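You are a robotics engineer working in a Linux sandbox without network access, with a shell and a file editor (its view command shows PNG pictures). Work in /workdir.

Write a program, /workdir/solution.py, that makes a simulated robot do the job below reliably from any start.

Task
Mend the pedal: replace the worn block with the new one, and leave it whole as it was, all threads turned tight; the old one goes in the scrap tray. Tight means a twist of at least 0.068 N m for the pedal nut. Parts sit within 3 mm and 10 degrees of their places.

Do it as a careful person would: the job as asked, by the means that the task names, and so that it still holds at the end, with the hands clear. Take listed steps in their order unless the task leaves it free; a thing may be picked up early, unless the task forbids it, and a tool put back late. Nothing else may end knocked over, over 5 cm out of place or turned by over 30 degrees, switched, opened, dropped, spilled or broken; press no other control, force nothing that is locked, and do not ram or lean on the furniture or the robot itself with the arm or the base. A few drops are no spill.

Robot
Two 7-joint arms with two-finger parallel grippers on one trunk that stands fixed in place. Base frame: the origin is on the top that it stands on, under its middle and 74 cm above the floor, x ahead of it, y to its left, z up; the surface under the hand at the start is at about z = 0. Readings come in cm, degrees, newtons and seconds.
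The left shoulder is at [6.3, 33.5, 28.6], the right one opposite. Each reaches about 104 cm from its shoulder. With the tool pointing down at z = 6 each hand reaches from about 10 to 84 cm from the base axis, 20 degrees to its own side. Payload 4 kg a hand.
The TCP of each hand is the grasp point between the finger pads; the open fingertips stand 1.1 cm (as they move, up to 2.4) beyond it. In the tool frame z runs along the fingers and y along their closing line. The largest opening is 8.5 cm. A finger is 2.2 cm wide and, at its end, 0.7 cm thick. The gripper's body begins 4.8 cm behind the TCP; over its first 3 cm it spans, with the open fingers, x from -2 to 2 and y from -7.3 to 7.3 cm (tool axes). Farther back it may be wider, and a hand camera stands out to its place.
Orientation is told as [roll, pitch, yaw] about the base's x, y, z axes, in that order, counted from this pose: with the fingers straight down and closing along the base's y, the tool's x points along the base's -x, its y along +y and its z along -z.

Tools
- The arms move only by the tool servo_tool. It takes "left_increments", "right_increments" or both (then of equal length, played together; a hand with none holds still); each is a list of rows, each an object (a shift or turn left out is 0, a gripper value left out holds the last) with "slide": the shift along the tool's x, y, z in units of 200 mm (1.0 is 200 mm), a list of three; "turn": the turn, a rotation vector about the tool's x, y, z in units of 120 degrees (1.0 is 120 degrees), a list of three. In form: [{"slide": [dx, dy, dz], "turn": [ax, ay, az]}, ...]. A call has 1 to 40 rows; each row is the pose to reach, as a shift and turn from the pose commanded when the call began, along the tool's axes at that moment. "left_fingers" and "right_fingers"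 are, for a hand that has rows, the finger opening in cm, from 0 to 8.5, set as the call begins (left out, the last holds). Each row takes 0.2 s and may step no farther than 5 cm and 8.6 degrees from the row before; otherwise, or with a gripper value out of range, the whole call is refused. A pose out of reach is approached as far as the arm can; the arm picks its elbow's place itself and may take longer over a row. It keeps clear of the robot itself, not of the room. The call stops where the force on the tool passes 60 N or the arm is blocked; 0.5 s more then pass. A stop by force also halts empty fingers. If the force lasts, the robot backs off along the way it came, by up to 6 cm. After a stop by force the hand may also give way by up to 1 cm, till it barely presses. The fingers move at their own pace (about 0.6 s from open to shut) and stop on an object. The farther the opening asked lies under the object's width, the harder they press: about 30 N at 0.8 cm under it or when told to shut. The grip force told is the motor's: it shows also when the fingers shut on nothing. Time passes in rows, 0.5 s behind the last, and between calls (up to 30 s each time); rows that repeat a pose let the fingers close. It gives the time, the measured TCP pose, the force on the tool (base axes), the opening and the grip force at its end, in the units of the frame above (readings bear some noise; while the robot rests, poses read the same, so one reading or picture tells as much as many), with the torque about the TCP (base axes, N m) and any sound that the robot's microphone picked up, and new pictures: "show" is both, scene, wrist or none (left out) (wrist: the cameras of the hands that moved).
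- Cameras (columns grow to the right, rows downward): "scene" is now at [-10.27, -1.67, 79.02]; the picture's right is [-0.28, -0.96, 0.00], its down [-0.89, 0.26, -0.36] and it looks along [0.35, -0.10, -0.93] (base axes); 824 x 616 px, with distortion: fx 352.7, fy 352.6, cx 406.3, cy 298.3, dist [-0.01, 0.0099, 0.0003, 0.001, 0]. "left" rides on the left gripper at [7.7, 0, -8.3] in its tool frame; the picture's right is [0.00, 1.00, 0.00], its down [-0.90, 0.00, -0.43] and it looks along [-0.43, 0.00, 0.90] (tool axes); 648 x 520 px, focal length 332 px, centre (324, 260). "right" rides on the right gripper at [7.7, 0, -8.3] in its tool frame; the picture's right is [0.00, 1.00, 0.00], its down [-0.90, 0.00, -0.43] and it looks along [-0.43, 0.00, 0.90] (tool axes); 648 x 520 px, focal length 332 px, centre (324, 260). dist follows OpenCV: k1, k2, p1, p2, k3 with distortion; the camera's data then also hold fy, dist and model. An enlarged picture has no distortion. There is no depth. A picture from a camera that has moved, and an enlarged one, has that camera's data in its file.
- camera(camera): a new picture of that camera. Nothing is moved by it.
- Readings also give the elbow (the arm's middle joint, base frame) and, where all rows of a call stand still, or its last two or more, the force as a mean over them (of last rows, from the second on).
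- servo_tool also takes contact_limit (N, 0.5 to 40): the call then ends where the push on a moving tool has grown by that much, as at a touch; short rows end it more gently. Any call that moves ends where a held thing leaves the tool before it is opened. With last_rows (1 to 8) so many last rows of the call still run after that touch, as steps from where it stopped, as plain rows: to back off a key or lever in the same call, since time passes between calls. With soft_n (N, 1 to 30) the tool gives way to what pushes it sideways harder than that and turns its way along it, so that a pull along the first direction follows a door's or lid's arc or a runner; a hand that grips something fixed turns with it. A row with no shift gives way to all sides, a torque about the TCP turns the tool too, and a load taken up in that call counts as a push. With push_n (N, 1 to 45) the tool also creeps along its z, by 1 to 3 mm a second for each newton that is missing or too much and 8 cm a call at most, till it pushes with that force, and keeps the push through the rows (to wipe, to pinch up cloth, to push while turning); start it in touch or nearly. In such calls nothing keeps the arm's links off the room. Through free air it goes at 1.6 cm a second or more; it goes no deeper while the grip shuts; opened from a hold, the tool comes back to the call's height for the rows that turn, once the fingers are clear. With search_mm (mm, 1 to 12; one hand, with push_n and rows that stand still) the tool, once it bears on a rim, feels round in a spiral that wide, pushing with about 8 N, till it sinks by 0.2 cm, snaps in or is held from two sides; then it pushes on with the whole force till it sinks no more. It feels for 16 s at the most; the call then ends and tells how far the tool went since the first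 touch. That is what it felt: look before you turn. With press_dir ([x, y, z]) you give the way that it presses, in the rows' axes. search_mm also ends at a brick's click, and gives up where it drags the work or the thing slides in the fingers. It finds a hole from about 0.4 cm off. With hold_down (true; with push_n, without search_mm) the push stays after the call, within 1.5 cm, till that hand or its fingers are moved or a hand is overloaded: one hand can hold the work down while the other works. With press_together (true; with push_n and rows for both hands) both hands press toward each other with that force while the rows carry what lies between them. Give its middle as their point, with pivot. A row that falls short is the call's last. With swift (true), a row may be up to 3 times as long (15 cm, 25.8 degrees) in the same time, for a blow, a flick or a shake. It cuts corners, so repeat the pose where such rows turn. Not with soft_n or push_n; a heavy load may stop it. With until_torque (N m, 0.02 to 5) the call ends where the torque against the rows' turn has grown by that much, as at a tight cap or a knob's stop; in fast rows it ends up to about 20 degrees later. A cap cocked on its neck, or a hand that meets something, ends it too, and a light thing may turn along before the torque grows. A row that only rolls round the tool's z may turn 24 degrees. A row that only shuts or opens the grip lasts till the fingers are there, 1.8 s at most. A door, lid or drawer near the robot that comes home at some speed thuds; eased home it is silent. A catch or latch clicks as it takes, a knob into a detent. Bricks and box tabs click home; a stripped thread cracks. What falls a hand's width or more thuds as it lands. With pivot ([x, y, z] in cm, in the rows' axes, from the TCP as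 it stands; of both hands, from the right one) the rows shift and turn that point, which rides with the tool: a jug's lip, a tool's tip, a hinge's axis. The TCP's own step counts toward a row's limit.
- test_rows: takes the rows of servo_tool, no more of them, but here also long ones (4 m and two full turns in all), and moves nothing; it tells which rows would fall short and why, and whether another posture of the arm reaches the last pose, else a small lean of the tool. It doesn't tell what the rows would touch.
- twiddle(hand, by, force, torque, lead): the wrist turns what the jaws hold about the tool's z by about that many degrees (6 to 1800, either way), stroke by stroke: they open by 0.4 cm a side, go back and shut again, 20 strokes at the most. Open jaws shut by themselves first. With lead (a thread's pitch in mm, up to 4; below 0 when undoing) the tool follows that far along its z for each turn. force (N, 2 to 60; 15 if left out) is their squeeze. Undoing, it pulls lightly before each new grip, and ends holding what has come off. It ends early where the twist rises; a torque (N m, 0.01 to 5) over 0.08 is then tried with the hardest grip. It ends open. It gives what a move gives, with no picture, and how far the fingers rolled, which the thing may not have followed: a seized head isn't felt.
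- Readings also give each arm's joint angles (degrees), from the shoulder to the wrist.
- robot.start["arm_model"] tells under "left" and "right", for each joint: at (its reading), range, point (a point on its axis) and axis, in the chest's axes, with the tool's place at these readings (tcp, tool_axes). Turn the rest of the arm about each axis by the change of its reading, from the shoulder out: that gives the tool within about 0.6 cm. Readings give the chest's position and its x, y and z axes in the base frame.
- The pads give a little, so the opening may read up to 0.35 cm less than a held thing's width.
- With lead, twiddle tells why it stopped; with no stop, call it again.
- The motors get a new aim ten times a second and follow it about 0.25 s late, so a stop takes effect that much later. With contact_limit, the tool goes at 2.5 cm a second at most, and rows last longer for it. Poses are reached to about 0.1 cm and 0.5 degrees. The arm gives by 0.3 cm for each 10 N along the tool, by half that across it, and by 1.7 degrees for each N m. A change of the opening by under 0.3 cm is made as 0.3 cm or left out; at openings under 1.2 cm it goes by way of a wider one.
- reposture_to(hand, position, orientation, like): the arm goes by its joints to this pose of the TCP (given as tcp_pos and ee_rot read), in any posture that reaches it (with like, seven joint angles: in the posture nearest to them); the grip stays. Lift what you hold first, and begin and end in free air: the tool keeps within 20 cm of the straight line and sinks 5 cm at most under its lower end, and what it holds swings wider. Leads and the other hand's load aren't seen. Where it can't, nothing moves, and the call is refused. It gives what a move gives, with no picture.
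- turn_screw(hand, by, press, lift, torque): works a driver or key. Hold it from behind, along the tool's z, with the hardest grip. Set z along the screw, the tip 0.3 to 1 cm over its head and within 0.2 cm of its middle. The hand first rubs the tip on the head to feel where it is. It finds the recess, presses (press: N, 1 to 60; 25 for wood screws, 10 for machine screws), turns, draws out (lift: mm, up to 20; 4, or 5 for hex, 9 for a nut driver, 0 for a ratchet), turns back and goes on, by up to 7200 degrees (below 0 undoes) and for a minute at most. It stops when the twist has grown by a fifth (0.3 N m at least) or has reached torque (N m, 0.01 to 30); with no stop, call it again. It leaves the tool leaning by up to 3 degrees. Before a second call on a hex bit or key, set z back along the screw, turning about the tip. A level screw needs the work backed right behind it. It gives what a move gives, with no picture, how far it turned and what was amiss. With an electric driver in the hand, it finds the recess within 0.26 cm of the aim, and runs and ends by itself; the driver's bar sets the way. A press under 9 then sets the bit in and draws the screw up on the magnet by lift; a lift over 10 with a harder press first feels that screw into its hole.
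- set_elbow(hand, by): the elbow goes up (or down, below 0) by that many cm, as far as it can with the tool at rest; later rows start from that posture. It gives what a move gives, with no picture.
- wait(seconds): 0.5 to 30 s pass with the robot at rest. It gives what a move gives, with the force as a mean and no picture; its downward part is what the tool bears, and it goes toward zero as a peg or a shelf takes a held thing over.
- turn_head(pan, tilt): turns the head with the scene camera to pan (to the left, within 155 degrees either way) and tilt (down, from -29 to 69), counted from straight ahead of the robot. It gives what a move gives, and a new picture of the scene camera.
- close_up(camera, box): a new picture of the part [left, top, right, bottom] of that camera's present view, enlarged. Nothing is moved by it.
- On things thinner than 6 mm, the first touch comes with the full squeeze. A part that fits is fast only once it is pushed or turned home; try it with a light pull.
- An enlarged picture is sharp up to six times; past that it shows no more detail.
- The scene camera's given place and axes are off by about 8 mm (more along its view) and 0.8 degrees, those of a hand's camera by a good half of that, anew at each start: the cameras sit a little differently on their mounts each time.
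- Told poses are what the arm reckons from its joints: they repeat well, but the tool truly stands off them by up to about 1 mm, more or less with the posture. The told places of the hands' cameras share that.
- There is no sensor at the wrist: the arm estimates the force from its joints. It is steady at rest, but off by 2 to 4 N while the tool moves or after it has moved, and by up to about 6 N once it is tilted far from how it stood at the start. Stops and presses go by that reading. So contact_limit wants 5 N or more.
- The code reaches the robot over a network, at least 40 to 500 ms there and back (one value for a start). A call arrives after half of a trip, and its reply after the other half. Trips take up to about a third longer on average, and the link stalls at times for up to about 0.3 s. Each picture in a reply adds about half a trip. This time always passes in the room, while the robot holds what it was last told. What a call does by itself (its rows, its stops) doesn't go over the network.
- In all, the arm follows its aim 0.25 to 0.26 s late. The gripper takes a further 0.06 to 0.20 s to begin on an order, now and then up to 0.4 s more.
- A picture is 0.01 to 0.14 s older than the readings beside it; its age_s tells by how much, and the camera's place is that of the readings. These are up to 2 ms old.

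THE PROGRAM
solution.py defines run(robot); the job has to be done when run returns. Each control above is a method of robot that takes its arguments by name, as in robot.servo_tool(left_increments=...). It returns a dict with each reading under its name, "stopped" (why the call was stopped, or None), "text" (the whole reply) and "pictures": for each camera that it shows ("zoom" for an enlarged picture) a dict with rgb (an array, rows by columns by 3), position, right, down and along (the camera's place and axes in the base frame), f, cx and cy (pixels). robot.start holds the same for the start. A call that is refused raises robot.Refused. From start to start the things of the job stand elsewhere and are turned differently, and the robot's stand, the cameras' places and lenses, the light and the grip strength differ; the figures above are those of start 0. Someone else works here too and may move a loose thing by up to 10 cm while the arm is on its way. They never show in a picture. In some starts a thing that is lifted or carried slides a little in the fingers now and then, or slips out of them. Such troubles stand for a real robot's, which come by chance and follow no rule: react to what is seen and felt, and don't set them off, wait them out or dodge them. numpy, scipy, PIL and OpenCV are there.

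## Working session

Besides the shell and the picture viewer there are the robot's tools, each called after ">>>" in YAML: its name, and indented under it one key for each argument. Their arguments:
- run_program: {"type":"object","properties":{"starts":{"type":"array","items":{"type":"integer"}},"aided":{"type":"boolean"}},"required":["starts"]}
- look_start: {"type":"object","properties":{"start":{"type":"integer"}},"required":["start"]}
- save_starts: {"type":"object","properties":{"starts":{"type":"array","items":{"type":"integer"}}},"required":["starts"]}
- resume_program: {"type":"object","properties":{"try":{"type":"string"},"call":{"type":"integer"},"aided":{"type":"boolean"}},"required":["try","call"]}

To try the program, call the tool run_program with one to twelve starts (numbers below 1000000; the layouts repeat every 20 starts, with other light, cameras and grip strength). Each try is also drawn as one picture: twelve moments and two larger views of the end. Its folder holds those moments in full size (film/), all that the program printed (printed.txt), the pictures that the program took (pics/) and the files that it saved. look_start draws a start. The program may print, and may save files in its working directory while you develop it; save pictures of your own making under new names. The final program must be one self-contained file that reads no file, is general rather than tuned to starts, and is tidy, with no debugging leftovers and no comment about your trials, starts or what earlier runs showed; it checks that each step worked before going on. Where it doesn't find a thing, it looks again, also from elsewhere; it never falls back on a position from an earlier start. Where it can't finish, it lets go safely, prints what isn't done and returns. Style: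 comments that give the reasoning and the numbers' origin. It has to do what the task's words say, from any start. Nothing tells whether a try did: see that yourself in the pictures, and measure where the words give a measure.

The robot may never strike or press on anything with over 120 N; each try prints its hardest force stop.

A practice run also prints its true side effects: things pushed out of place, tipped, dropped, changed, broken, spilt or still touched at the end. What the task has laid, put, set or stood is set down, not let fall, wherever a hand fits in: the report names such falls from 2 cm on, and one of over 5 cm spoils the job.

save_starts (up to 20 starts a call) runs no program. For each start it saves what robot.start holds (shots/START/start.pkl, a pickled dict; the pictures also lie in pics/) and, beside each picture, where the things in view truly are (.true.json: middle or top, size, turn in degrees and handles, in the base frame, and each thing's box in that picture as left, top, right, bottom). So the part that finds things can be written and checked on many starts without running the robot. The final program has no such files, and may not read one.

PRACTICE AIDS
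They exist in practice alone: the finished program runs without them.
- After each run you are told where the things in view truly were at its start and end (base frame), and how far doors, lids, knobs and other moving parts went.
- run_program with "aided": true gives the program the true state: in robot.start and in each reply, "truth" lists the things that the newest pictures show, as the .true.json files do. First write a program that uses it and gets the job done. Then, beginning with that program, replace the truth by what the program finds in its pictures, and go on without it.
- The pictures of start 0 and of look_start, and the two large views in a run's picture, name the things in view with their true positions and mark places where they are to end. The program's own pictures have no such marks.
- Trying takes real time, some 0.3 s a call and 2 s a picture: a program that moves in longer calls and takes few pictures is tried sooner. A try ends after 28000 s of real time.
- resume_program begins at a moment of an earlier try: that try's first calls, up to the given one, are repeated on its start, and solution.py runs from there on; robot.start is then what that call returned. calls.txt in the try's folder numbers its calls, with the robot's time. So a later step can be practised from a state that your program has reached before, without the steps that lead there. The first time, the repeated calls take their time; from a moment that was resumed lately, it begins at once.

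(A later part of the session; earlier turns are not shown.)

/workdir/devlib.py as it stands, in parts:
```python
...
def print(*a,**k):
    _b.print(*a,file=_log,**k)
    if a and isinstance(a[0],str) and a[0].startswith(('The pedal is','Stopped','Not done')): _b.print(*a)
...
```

>>> run_program:
  starts: [212,213,214,215,216,217,218,219]

```text
start 212: the program ran to its end; ended at 1098 s after 438 calls; force stops 0; side effects: none; picture: runs/063_start212/film.png
truly, at the start (base frame, cm): rubber block middle [28.5, 16.3, 9.4], turned -90.0 degrees; new block middle [27.1, 20.8, 4.7], turned -97.0 degrees; end plate middle [28.5, 13.0, 13.3], turned -90.0 degrees; pedal nut middle [28.5, 16.3, 14.0], turned -90.0 degrees; pedal nut middle [28.5, 9.7, 14.0], turned -90.0 degrees; pedal cap middle [28.5, 13.0, 14.2], turned -90.0 degrees; worn block middle [28.5, 9.7, 9.4], turned -90.0 degrees; ped scrap top [28.0, -3.5, 1.3], turned -90.0 degrees; pedal leaflet middle [55.0, 5.1, 13.3], turned -81.0 degrees; scrap tray middle [28.0, -3.5, 2.3], turned -90.0 degrees; pedal body middle [28.5, 13.0, 7.5], turned -90.0 degrees; pedal board middle [28.0, 13.0, 0.8], turned -90.0 degrees
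truly, at the end (base frame, cm): rubber block middle [28.4, 16.4, 9.4], turned -90.0 degrees; new block middle [28.4, 9.8, 9.4], turned -89.0 degrees; end plate middle [28.4, 13.0, 13.3], turned -90.0 degrees; pedal nut middle [28.5, 16.3, 14.0], turned -118.0 degrees; pedal nut middle [28.4, 9.7, 14.0], turned -59.0 degrees; pedal cap middle [28.4, 13.0, 14.2], turned -75.0 degrees; worn block middle [27.9, -3.4, 5.1], turned -90.0 degrees; ped scrap top [28.0, -3.5, 1.3], turned -90.0 degrees; pedal body middle [28.4, 13.0, 7.5], turned -90.0 degrees; pedal leaflet middle [55.0, 5.1, 13.3], turned -81.0 degrees; pedal board middle [28.0, 13.0, 0.8], turned -90.0 degrees; scrap tray middle [28.0, -3.5, 2.3], turned -90.0 degrees
The pedal is mended.

start 213: the program ran to its end; ended at 1126 s after 495 calls; force stops 0; side effects: none; picture: runs/063_start213/film.png
truly, at the start (base frame, cm): rubber block middle [28.5, 11.3, 9.4], turned -90.0 degrees; new block middle [36.4, 25.0, 4.7], turned -55.0 degrees; end plate middle [28.5, 8.0, 13.3], turned -90.0 degrees; pedal nut middle [28.5, 11.3, 14.0], turned -90.0 degrees; pedal nut middle [28.5, 4.7, 14.0], turned -90.0 degrees; pedal cap middle [28.5, 8.0, 14.2], turned -90.0 degrees; worn block middle [28.5, 4.7, 9.4], turned -90.0 degrees; ped scrap top [28.0, -8.5, 1.3], turned -90.0 degrees; pedal leaflet middle [51.1, 2.9, 13.3], turned -92.0 degrees; pedal body middle [28.5, 8.0, 7.5], turned -90.0 degrees; scrap tray middle [28.0, -8.5, 2.3], turned -90.0 degrees; pedal board middle [28.0, 8.0, 0.8], turned -90.0 degrees
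truly, at the end (base frame, cm): rubber block middle [28.5, 11.3, 9.4], turned -90.0 degrees; new block middle [28.5, 4.7, 9.4], turned 0.0 degrees; end plate middle [28.6, 8.0, 13.3], turned -90.0 degrees; pedal nut middle [28.5, 11.3, 14.0], turned 47.0 degrees; pedal nut middle [28.5, 4.7, 14.0], turned 92.0 degrees; pedal cap middle [28.5, 8.0, 14.2], turned -75.0 degrees; worn block middle [28.1, -8.5, 5.1], turned -90.0 degrees; ped scrap top [28.0, -8.5, 1.3], turned -90.0 degrees; pedal leaflet middle [51.1, 2.9, 13.3], turned -92.0 degrees; pedal body middle [28.5, 8.0, 7.5], turned -90.0 degrees; pedal board middle [28.0, 8.0, 0.8], turned -90.0 degrees; scrap tray middle [28.0, -8.5, 2.3], turned -90.0 degrees
The pedal is mended.

start 214: the program ran to its end; ended at 1192 s after 513 calls; force stops 0; side effects: none; picture: runs/063_start214/film.png
truly, at the start (base frame, cm): rubber block middle [23.5, 16.3, 9.4], turned -90.0 degrees; new block middle [24.5, 31.4, 4.7], turned 66.0 degrees; end plate middle [23.5, 13.0, 13.3], turned -90.0 degrees; pedal nut middle [23.5, 16.3, 14.0], turned -90.0 degrees; pedal nut middle [23.5, 9.7, 14.0], turned -90.0 degrees; pedal cap middle [23.5, 13.0, 14.2], turned -90.0 degrees; worn block middle [23.5, 9.7, 9.4], turned -90.0 degrees; ped scrap top [23.0, -3.5, 1.3], turned -90.0 degrees; pedal leaflet middle [50.4, 8.5, 13.3], turned -98.0 degrees; scrap tray middle [23.0, -3.5, 2.3], turned -90.0 degrees; pedal body middle [23.5, 13.0, 7.5], turned -90.0 degrees; pedal board middle [23.0, 13.0, 0.8], turned -90.0 degrees
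truly, at the end (base frame, cm): rubber block middle [23.6, 16.3, 9.4], turned -90.0 degrees; new block middle [23.6, 9.7, 9.4], turned 89.0 degrees; end plate middle [23.6, 13.0, 13.3], turned -90.0 degrees; pedal nut middle [23.6, 16.3, 14.0], turned 107.0 degrees; pedal nut middle [23.6, 9.7, 14.0], turned -3.0 degrees; pedal cap middle [23.6, 13.0, 14.2], turned -167.0 degrees; worn block middle [23.0, -3.4, 5.1], turned -90.0 degrees; ped scrap top [23.0, -3.5, 1.3], turned -90.0 degrees; pedal body middle [23.6, 13.0, 7.5], turned -90.0 degrees; pedal leaflet middle [50.4, 8.5, 13.3], turned -98.0 degrees; pedal board middle [23.0, 13.0, 0.8], turned -90.0 degrees; scrap tray middle [23.0, -3.5, 2.3], turned -90.0 degrees
The pedal is mended.

start 215: the program ran to its end; ended at 943 s after 439 calls; force stops 0; side effects: none; picture: runs/063_start215/film.png
truly, at the start (base frame, cm): rubber block middle [28.5, 6.3, 9.4], turned -90.0 degrees; new block middle [34.6, 21.9, 4.7], turned 76.0 degrees; end plate middle [28.5, 3.0, 13.3], turned -90.0 degrees; pedal nut middle [28.5, 6.3, 14.0], turned -90.0 degrees; pedal nut middle [28.5, -0.3, 14.0], turned -90.0 degrees; pedal cap middle [28.5, 3.0, 14.2], turned -90.0 degrees; worn block middle [28.5, -0.3, 9.4], turned -90.0 degrees; ped scrap top [28.0, -13.5, 1.3], turned -90.0 degrees; pedal leaflet middle [51.8, 8.1, 13.3], turned -89.0 degrees; scrap tray middle [28.0, -13.5, 2.3], turned -90.0 degrees; pedal body middle [28.5, 3.0, 7.5], turned -90.0 degrees; pedal board middle [28.0, 3.0, 0.8], turned -90.0 degrees
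truly, at the end (base frame, cm): rubber block middle [28.5, 6.5, 9.4], turned -90.0 degrees; new block middle [28.5, -0.1, 9.4], turned 90.0 degrees; end plate middle [28.6, 3.2, 13.3], turned -90.0 degrees; pedal nut middle [28.5, 6.5, 14.0], turned 66.0 degrees; pedal nut middle [28.5, -0.1, 14.0], turned 146.0 degrees; pedal cap middle [28.5, 3.2, 14.2], turned -79.0 degrees; worn block middle [28.2, -13.4, 5.1], turned 180.0 degrees; ped scrap top [28.0, -13.4, 1.3], turned -90.0 degrees; pedal leaflet middle [51.8, 8.1, 13.3], turned -89.0 degrees; pedal body middle [28.5, 3.2, 7.5], turned -90.0 degrees; pedal board middle [28.0, 3.1, 0.8], turned -90.0 degrees; scrap tray middle [28.0, -13.4, 2.3], turned -90.0 degrees
The pedal is mended.

start 216: the program ran to its end; ended at 938 s after 457 calls; force stops 0; side effects: none; picture: runs/063_start216/film.png
truly, at the start (base frame, cm): rubber block middle [23.5, 1.3, 9.4], turned -90.0 degrees; new block middle [30.7, -4.2, 4.7], turned 109.0 degrees; end plate middle [23.5, -2.0, 13.3], turned -90.0 degrees; pedal nut middle [23.5, 1.3, 14.0], turned -90.0 degrees; pedal nut middle [23.5, -5.3, 14.0], turned -90.0 degrees; pedal cap middle [23.5, -2.0, 14.2], turned -90.0 degrees; worn block middle [23.5, -5.3, 9.4], turned -90.0 degrees; ped scrap top [23.0, -18.5, 1.3], turned -90.0 degrees; pedal leaflet middle [48.2, -5.8, 13.3], turned -90.0 degrees; pedal body middle [23.5, -2.0, 7.5], turned -90.0 degrees; pedal board middle [23.0, -2.0, 0.8], turned -90.0 degrees; scrap tray middle [23.0, -18.5, 2.3], turned -90.0 degrees
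truly, at the end (base frame, cm): rubber block middle [23.7, 1.4, 9.4], turned -91.0 degrees; new block middle [23.6, -5.2, 9.4], turned 179.0 degrees; end plate middle [23.6, -1.9, 13.3], turned -91.0 degrees; pedal nut middle [23.7, 1.4, 14.0], turned -14.0 degrees; pedal nut middle [23.6, -5.2, 14.0], turned -122.0 degrees; pedal cap middle [23.6, -1.9, 14.2], turned -153.0 degrees; worn block middle [26.3, -16.9, 5.1], turned -90.0 degrees; ped scrap top [23.1, -18.4, 1.3], turned -90.0 degrees; pedal body middle [23.6, -1.9, 7.5], turned -91.0 degrees; pedal leaflet middle [48.2, -5.8, 13.3], turned -90.0 degrees; pedal board middle [23.1, -1.9, 0.8], turned -90.0 degrees; scrap tray middle [23.1, -18.4, 2.3], turned -90.0 degrees
The pedal is mended.

start 217: the program ran to its end; ended at 907 s after 440 calls; force stops 0; side effects: none; picture: runs/063_start217/film.png
truly, at the start (base frame, cm): rubber block middle [28.5, 6.3, 9.4], turned -90.0 degrees; new block middle [31.7, 19.4, 4.7], turned 78.0 degrees; end plate middle [28.5, 3.0, 13.3], turned -90.0 degrees; pedal nut middle [28.5, 6.3, 14.0], turned -90.0 degrees; pedal nut middle [28.5, -0.3, 14.0], turned -90.0 degrees; pedal cap middle [28.5, 3.0, 14.2], turned -90.0 degrees; worn block middle [28.5, -0.3, 9.4], turned -90.0 degrees; ped scrap top [25.9, -10.0, 1.3], turned -89.0 degrees; pedal leaflet middle [55.6, -6.3, 13.3], turned -90.0 degrees; pedal body middle [28.5, 3.0, 7.5], turned -90.0 degrees; pedal board middle [28.0, 3.0, 0.8], turned -90.0 degrees; scrap tray middle [25.9, -10.0, 2.3], turned -89.0 degrees
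truly, at the end (base frame, cm): rubber block middle [28.6, 6.3, 9.4], turned -90.0 degrees; new block middle [28.6, -0.3, 9.4], turned 90.0 degrees; end plate middle [28.6, 3.0, 13.3], turned -90.0 degrees; pedal nut middle [28.6, 6.3, 14.0], turned -70.0 degrees; pedal nut middle [28.6, -0.3, 14.0], turned -88.0 degrees; pedal cap middle [28.6, 3.0, 14.2], turned -91.0 degrees; worn block middle [25.9, -10.0, 5.1], turned -89.0 degrees; ped scrap top [25.9, -10.0, 1.3], turned -89.0 degrees; pedal body middle [28.6, 3.0, 7.5], turned -90.0 degrees; pedal board middle [28.0, 3.0, 0.8], turned -90.0 degrees; pedal leaflet middle [55.6, -6.3, 13.3], turned -90.0 degrees; scrap tray middle [25.9, -10.0, 2.3], turned -89.0 degrees
The pedal is mended.

start 218: the program ran to its end; ended at 991 s after 447 calls; force stops 0; side effects: none; picture: runs/063_start218/film.png
truly, at the start (base frame, cm): rubber block middle [23.5, 16.3, 9.4], turned -90.0 degrees; new block middle [29.0, 33.6, 4.7], turned -61.0 degrees; end plate middle [23.5, 13.0, 13.3], turned -90.0 degrees; pedal nut middle [23.5, 16.3, 14.0], turned -90.0 degrees; pedal nut middle [23.5, 9.7, 14.0], turned -90.0 degrees; pedal cap middle [23.5, 13.0, 14.2], turned -90.0 degrees; worn block middle [23.5, 9.7, 9.4], turned -90.0 degrees; ped scrap top [23.0, -3.5, 1.3], turned -90.0 degrees; pedal leaflet middle [48.0, 8.4, 13.3], turned -96.0 degrees; pedal body middle [23.5, 13.0, 7.5], turned -90.0 degrees; scrap tray middle [23.0, -3.5, 2.3], turned -90.0 degrees; pedal board middle [23.0, 13.0, 0.8], turned -90.0 degrees
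truly, at the end (base frame, cm): rubber block middle [23.6, 16.2, 9.4], turned -90.0 degrees; new block middle [23.6, 9.6, 9.4], turned 0.0 degrees; end plate middle [23.6, 12.9, 13.3], turned -90.0 degrees; pedal nut middle [23.6, 16.2, 14.0], turned -11.0 degrees; pedal nut middle [23.6, 9.6, 14.0], turned 178.0 degrees; pedal cap middle [23.6, 12.9, 14.2], turned -46.0 degrees; worn block middle [23.0, -3.4, 5.1], turned -90.0 degrees; ped scrap top [23.0, -3.5, 1.3], turned -90.0 degrees; pedal body middle [23.6, 12.9, 7.5], turned -90.0 degrees; pedal leaflet middle [48.0, 8.4, 13.3], turned -96.0 degrees; pedal board middle [23.0, 13.0, 0.8], turned -90.0 degrees; scrap tray middle [23.0, -3.5, 2.3], turned -90.0 degrees
The pedal is mended.

start 219: the program ran to its end; ended at 1149 s after 461 calls; force stops 0; side effects: none; picture: runs/063_start219/film.png
truly, at the start (base frame, cm): rubber block middle [28.5, 11.3, 9.4], turned -90.0 degrees; new block middle [29.9, 16.7, 4.7], turned -134.0 degrees; end plate middle [28.5, 8.0, 13.3], turned -90.0 degrees; pedal nut middle [28.5, 11.3, 14.0], turned -90.0 degrees; pedal nut middle [28.5, 4.7, 14.0], turned -90.0 degrees; pedal cap middle [28.5, 8.0, 14.2], turned -90.0 degrees; worn block middle [28.5, 4.7, 9.4], turned -90.0 degrees; ped scrap top [28.0, -8.5, 1.3], turned -90.0 degrees; pedal leaflet middle [49.4, 9.8, 13.3], turned -89.0 degrees; scrap tray middle [28.0, -8.5, 2.3], turned -90.0 degrees; pedal body middle [28.5, 8.0, 7.5], turned -90.0 degrees; pedal board middle [28.0, 8.0, 0.8], turned -90.0 degrees
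truly, at the end (base frame, cm): rubber block middle [28.7, 11.3, 9.4], turned -90.0 degrees; new block middle [28.7, 4.8, 9.4], turned -91.0 degrees; end plate middle [28.8, 8.0, 13.3], turned -90.0 degrees; pedal nut middle [28.7, 11.3, 14.0], turned 47.0 degrees; pedal nut middle [28.7, 4.7, 14.0], turned 42.0 degrees; pedal cap middle [28.7, 8.0, 14.2], turned -47.0 degrees; worn block middle [28.2, -8.4, 5.1], turned -91.0 degrees; ped scrap top [28.1, -8.5, 1.3], turned -90.0 degrees; pedal leaflet middle [49.4, 9.8, 13.3], turned -89.0 degrees; pedal body middle [28.7, 8.0, 7.5], turned -90.0 degrees; pedal board middle [28.1, 8.0, 0.8], turned -90.0 degrees; scrap tray middle [28.1, -8.5, 2.3], turned -90.0 degrees
The pedal is mended.
```

```bash
cd /workdir && for d in runs/06[23]_start*; do echo -n "${d#runs/06?_start}: pics $(ls $d/pics/*.png | wc -l) tw $(grep -c twiddle $d/calls.txt) calls $(wc -l < $d/calls.txt) | "; done; echo; cat > sheet.py <<'E'
import sys,glob,cv2,numpy as np
d=sys.argv[1];a,b=int(sys.argv[2]),int(sys.argv[3]);W=int(sys.argv[4]) if len(sys.argv)>4 else 128
fs=sorted(f for f in glob.glob(d+'/pics/*.png') if 'left' not in f and 'scene' not in f)[a:b]
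H=W*4//5;ims=[]
for k,f in enumerate(fs):
    im=cv2.resize(cv2.imread(f),(W,H),interpolation=cv2.INTER_AREA);cv2.putText(im,'%d'%(a+k),(2,12),0,.45,(0,255,255),1);ims.append(im)
C=1540//W
while len(ims)%C: ims.append(ims[0]*0)
cv2.imwrite(sys.argv[5] if len(sys.argv)>5 else 'v/m.png',np.vstack([np.hstack(ims[i:i+C]) for i in range(0,len(ims),C)]))
E
python3 sheet.py runs/063_start214 6 200 128 v/s214.png;python3 sheet.py runs/063_start213 6 200 128 v/s213.png; python3 sheet.py runs/062_start202 6 200 128 v/s202.png
```

```text
200: pics 72 tw 2 calls 453 | 201: pics 72 tw 2 calls 457 | 202: pics 82 tw 2 calls 492 | 203: pics 77 tw 3 calls 474 | 204: pics 74 tw 2 calls 452 | 205: pics 72 tw 2 calls 463 | 206: pics 77 tw 2 calls 465 | 207: pics 72 tw 2 calls 452 | 208: pics 72 tw 2 calls 445 | 209: pics 72 tw 2 calls 457 | 210: pics 92 tw 2 calls 480 | 211: pics 72 tw 2 calls 453 | 212: pics 72 tw 2 calls 438 | 213: pics 83 tw 2 calls 495 | 214: pics 72 tw 3 calls 513 | 215: pics 72 tw 2 calls 439 | 216: pics 72 tw 2 calls 457 | 217: pics 72 tw 2 calls 440 | 218: pics 72 tw 2 calls 447 | 219: pics 76 tw 2 calls 461 | 
```

View /workdir/v/s214.png

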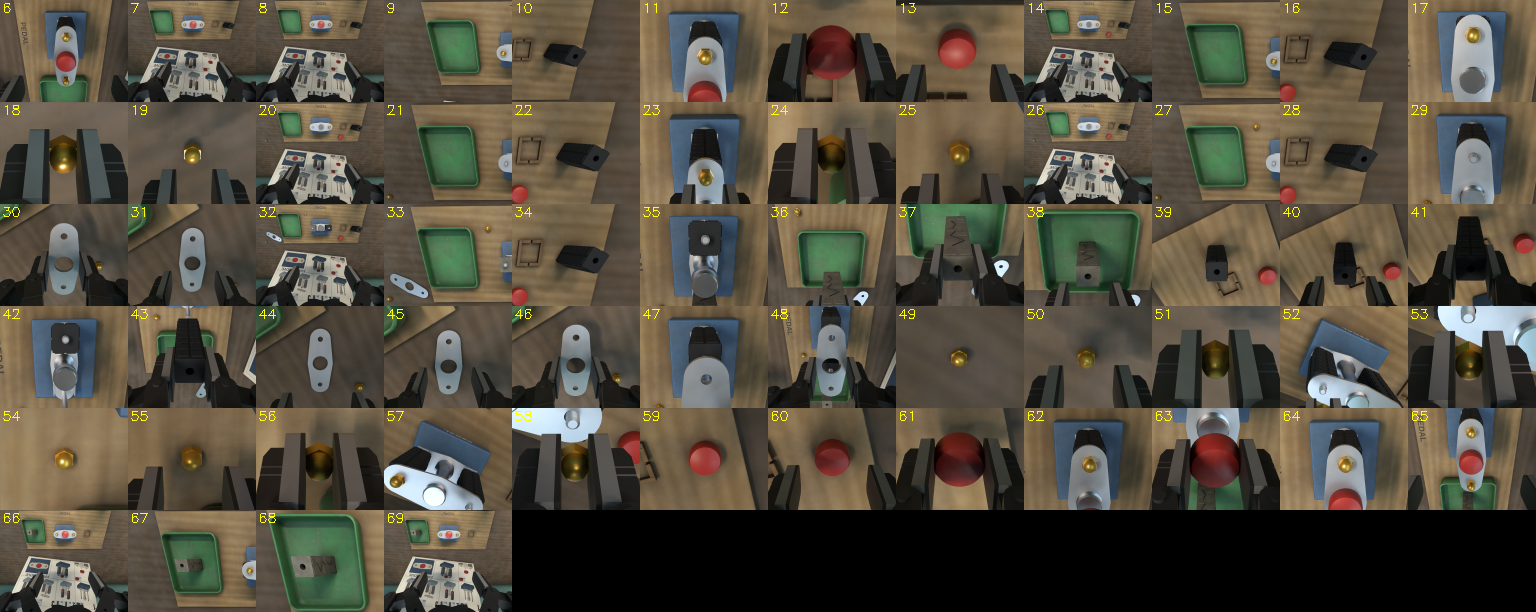

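```bash
cd /workdir && for s in 203 204 206 210; do python3 sheet.py runs/062_start$s 10 200 110 v/s$s.png; done; python3 sheet.py runs/063_start219 10 200 110 v/s219.png
```

```text
(no output)
```

View /workdir/v/s213.png

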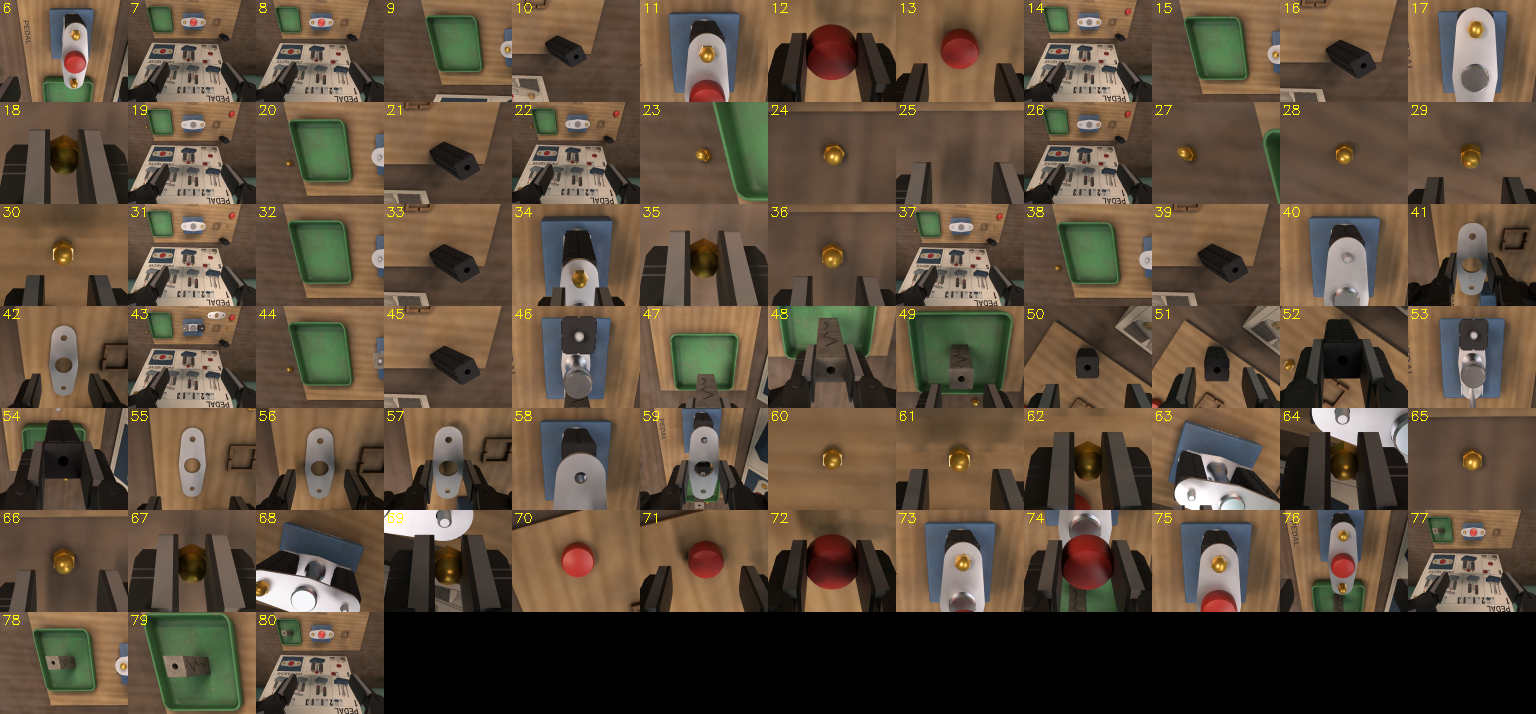

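View /workdir/v/s202.png

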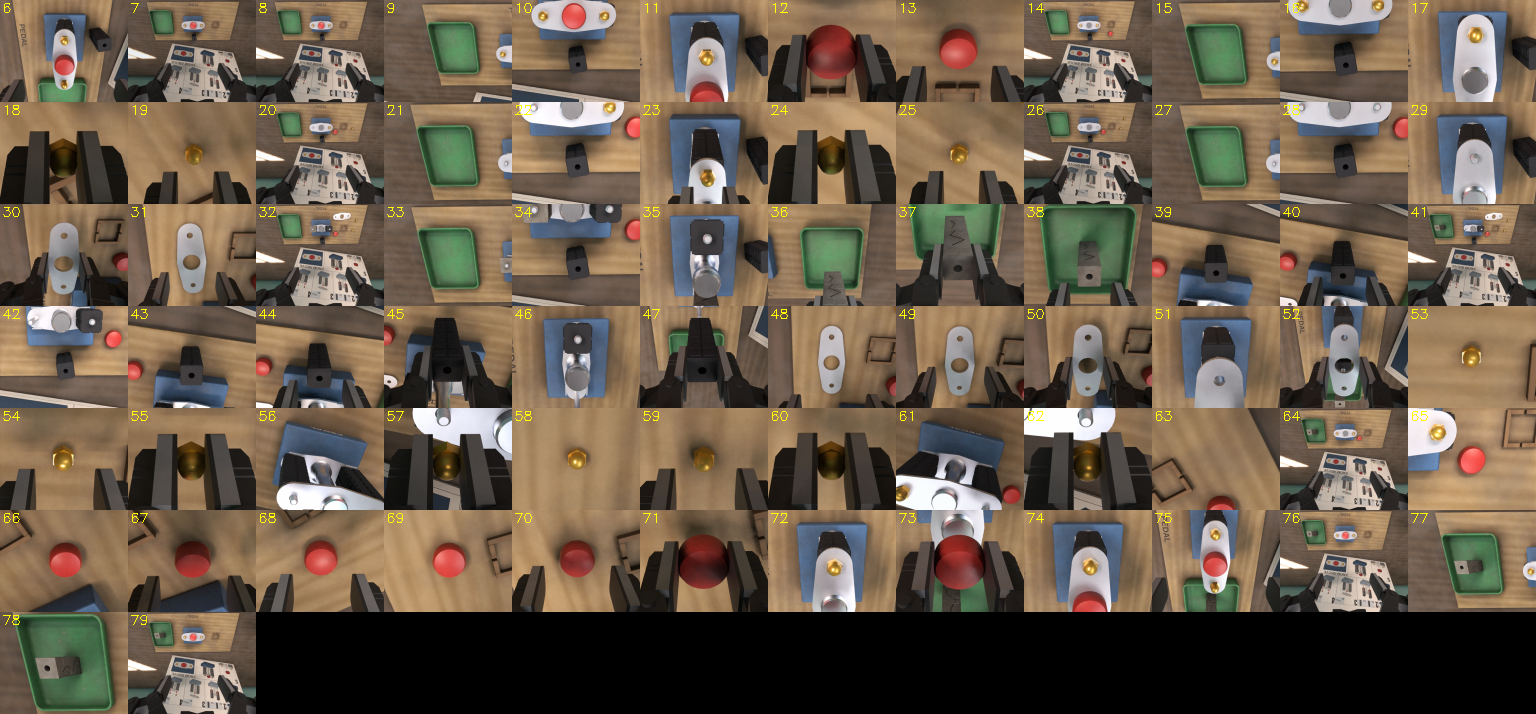

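View /workdir/v/s210.png

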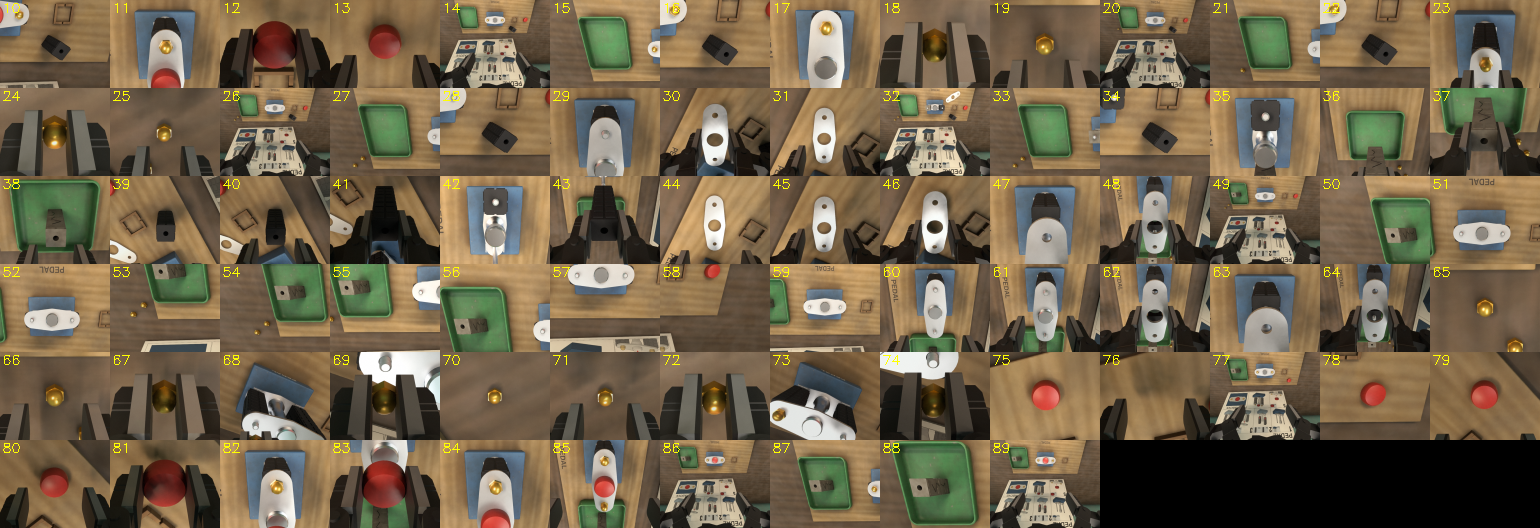

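View /workdir/v/s203.png

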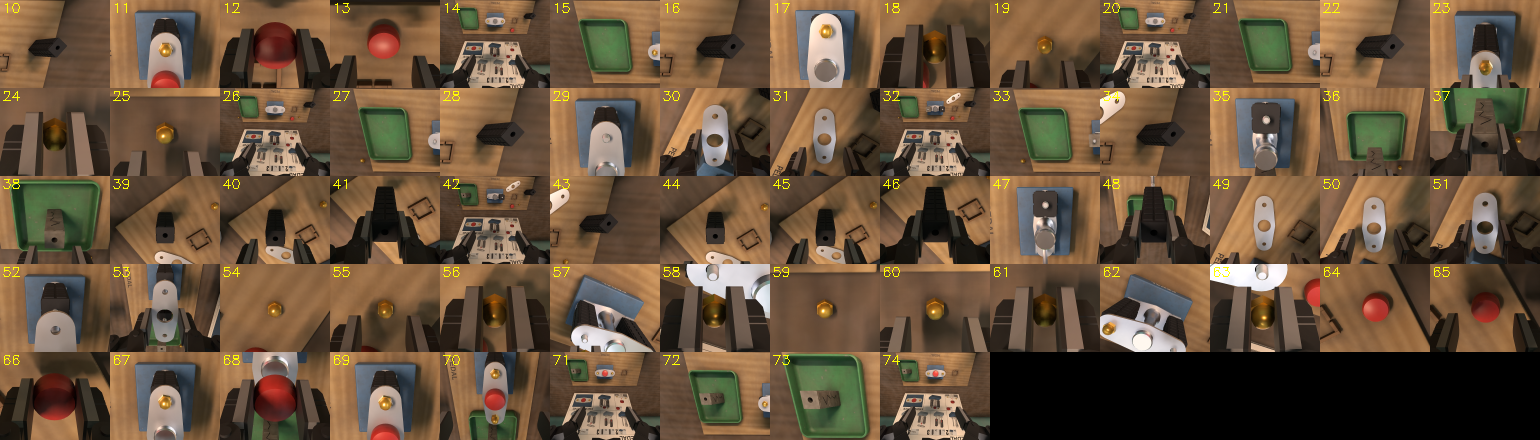

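View /workdir/v/s206.png

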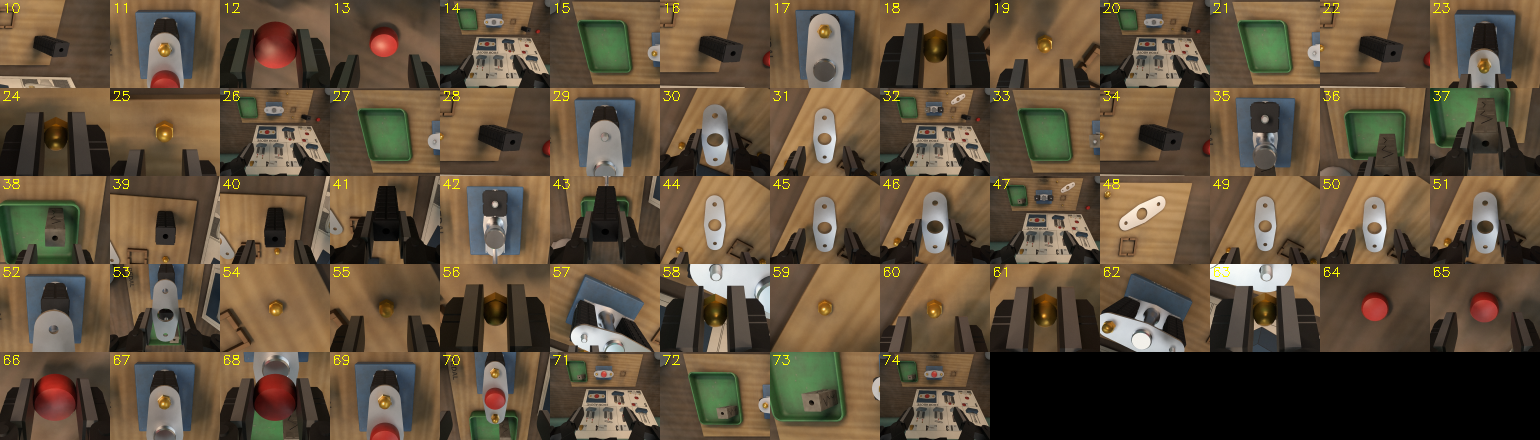

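View /workdir/v/s219.png

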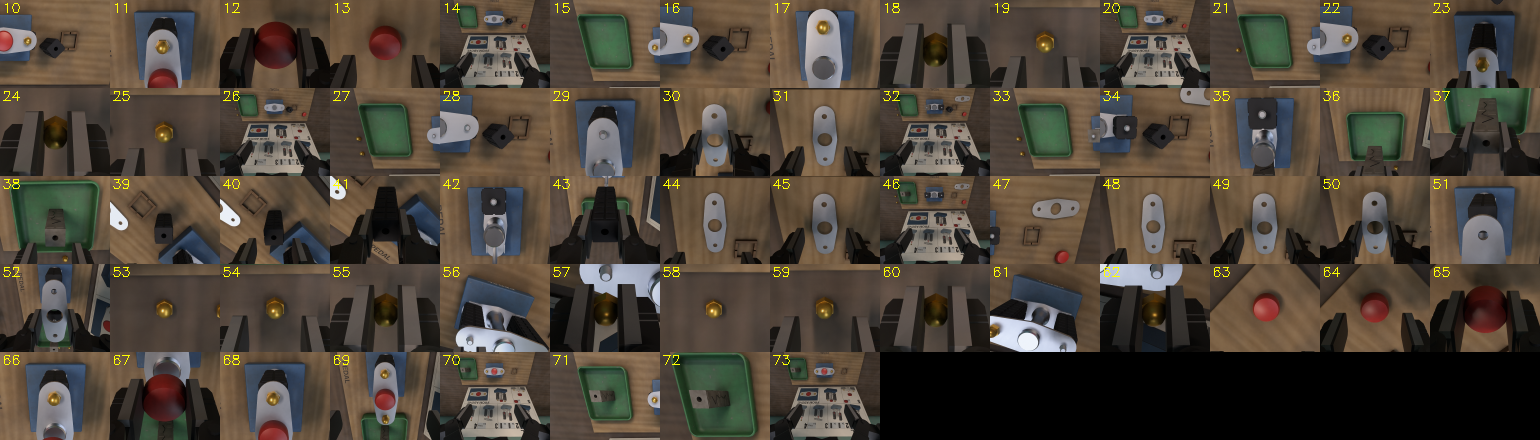

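View /workdir/v/s204.png

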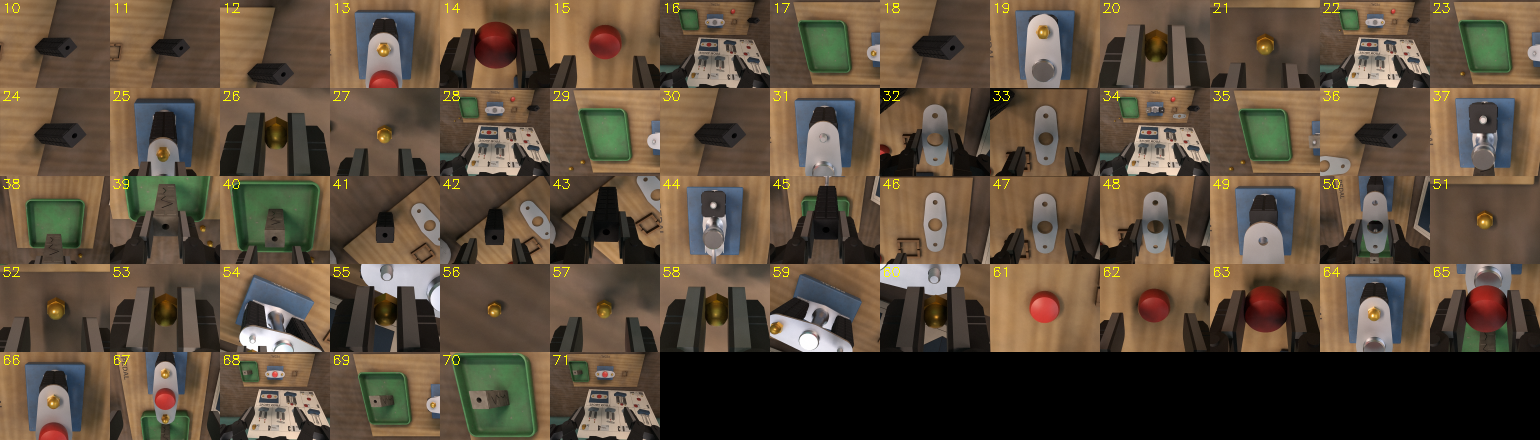

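```bash
cd /workdir && python3 - <<'E'
import glob
def seq(d,a,b):
    calls=[l.split() for l in open(d+'/calls.txt')]
    k=0;out=[]
    for c in calls:
        if c[3] in('camera','close_up'):
            k+=1
            if a<=k<=b: out.append('[pic%d %s]'%(k,c[1]))
        elif a<=k<b: out.append(c[1])
    print(d,' '.join(out))
seq('runs/062_start202',39,46);seq('runs/063_start219',44,51);seq('runs/063_start213',18,20);seq('runs/062_start200',18,20)
E
cmp solution.py final_v2.py && cmp solution.py runs/063_start219/solution.py && echo same; grep -nEi '#.*(trial|start [0-9]|earlier run|run [0-9]|debug|seen in|showed)' solution.py; grep -nE 'open\(|pickle|truth' solution.py
```

```text
runs/062_start202 [pic39 454.8] 459.1 [pic40 459.2] 461.0 462.8 464.0 465.9 467.4 468.8 474.4 [pic41 474.5] [pic42 474.9] 479.0 484.6 [pic43 484.7] 488.8 [pic44 488.9] 491.0 492.8 494.2 496.2 [pic45 496.3] 500.7 [pic46 500.8]
runs/063_start219 [pic44 596.9] 601.9 [pic45 602.4] 604.7 605.9 609.1 611.0 612.5 614.4 616.2 618.3 621.8 [pic46 622.2] [pic47 623.1] 624.4 628.6 [pic48 629.0] 633.4 [pic49 633.8] 636.1 637.2 640.6 642.5 644.3 646.6 [pic50 647.1] 650.9 [pic51 651.4]
runs/063_start213 [pic18 247.2] 248.5 250.1 251.3 252.7 254.9 258.9 [pic19 259.1] [pic20 259.7]
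runs/062_start200 [pic18 219.6] 220.7 222.3 225.0 226.5 227.7 229.3 [pic19 229.4] 232.0 235.6 [pic20 235.7]
same
```

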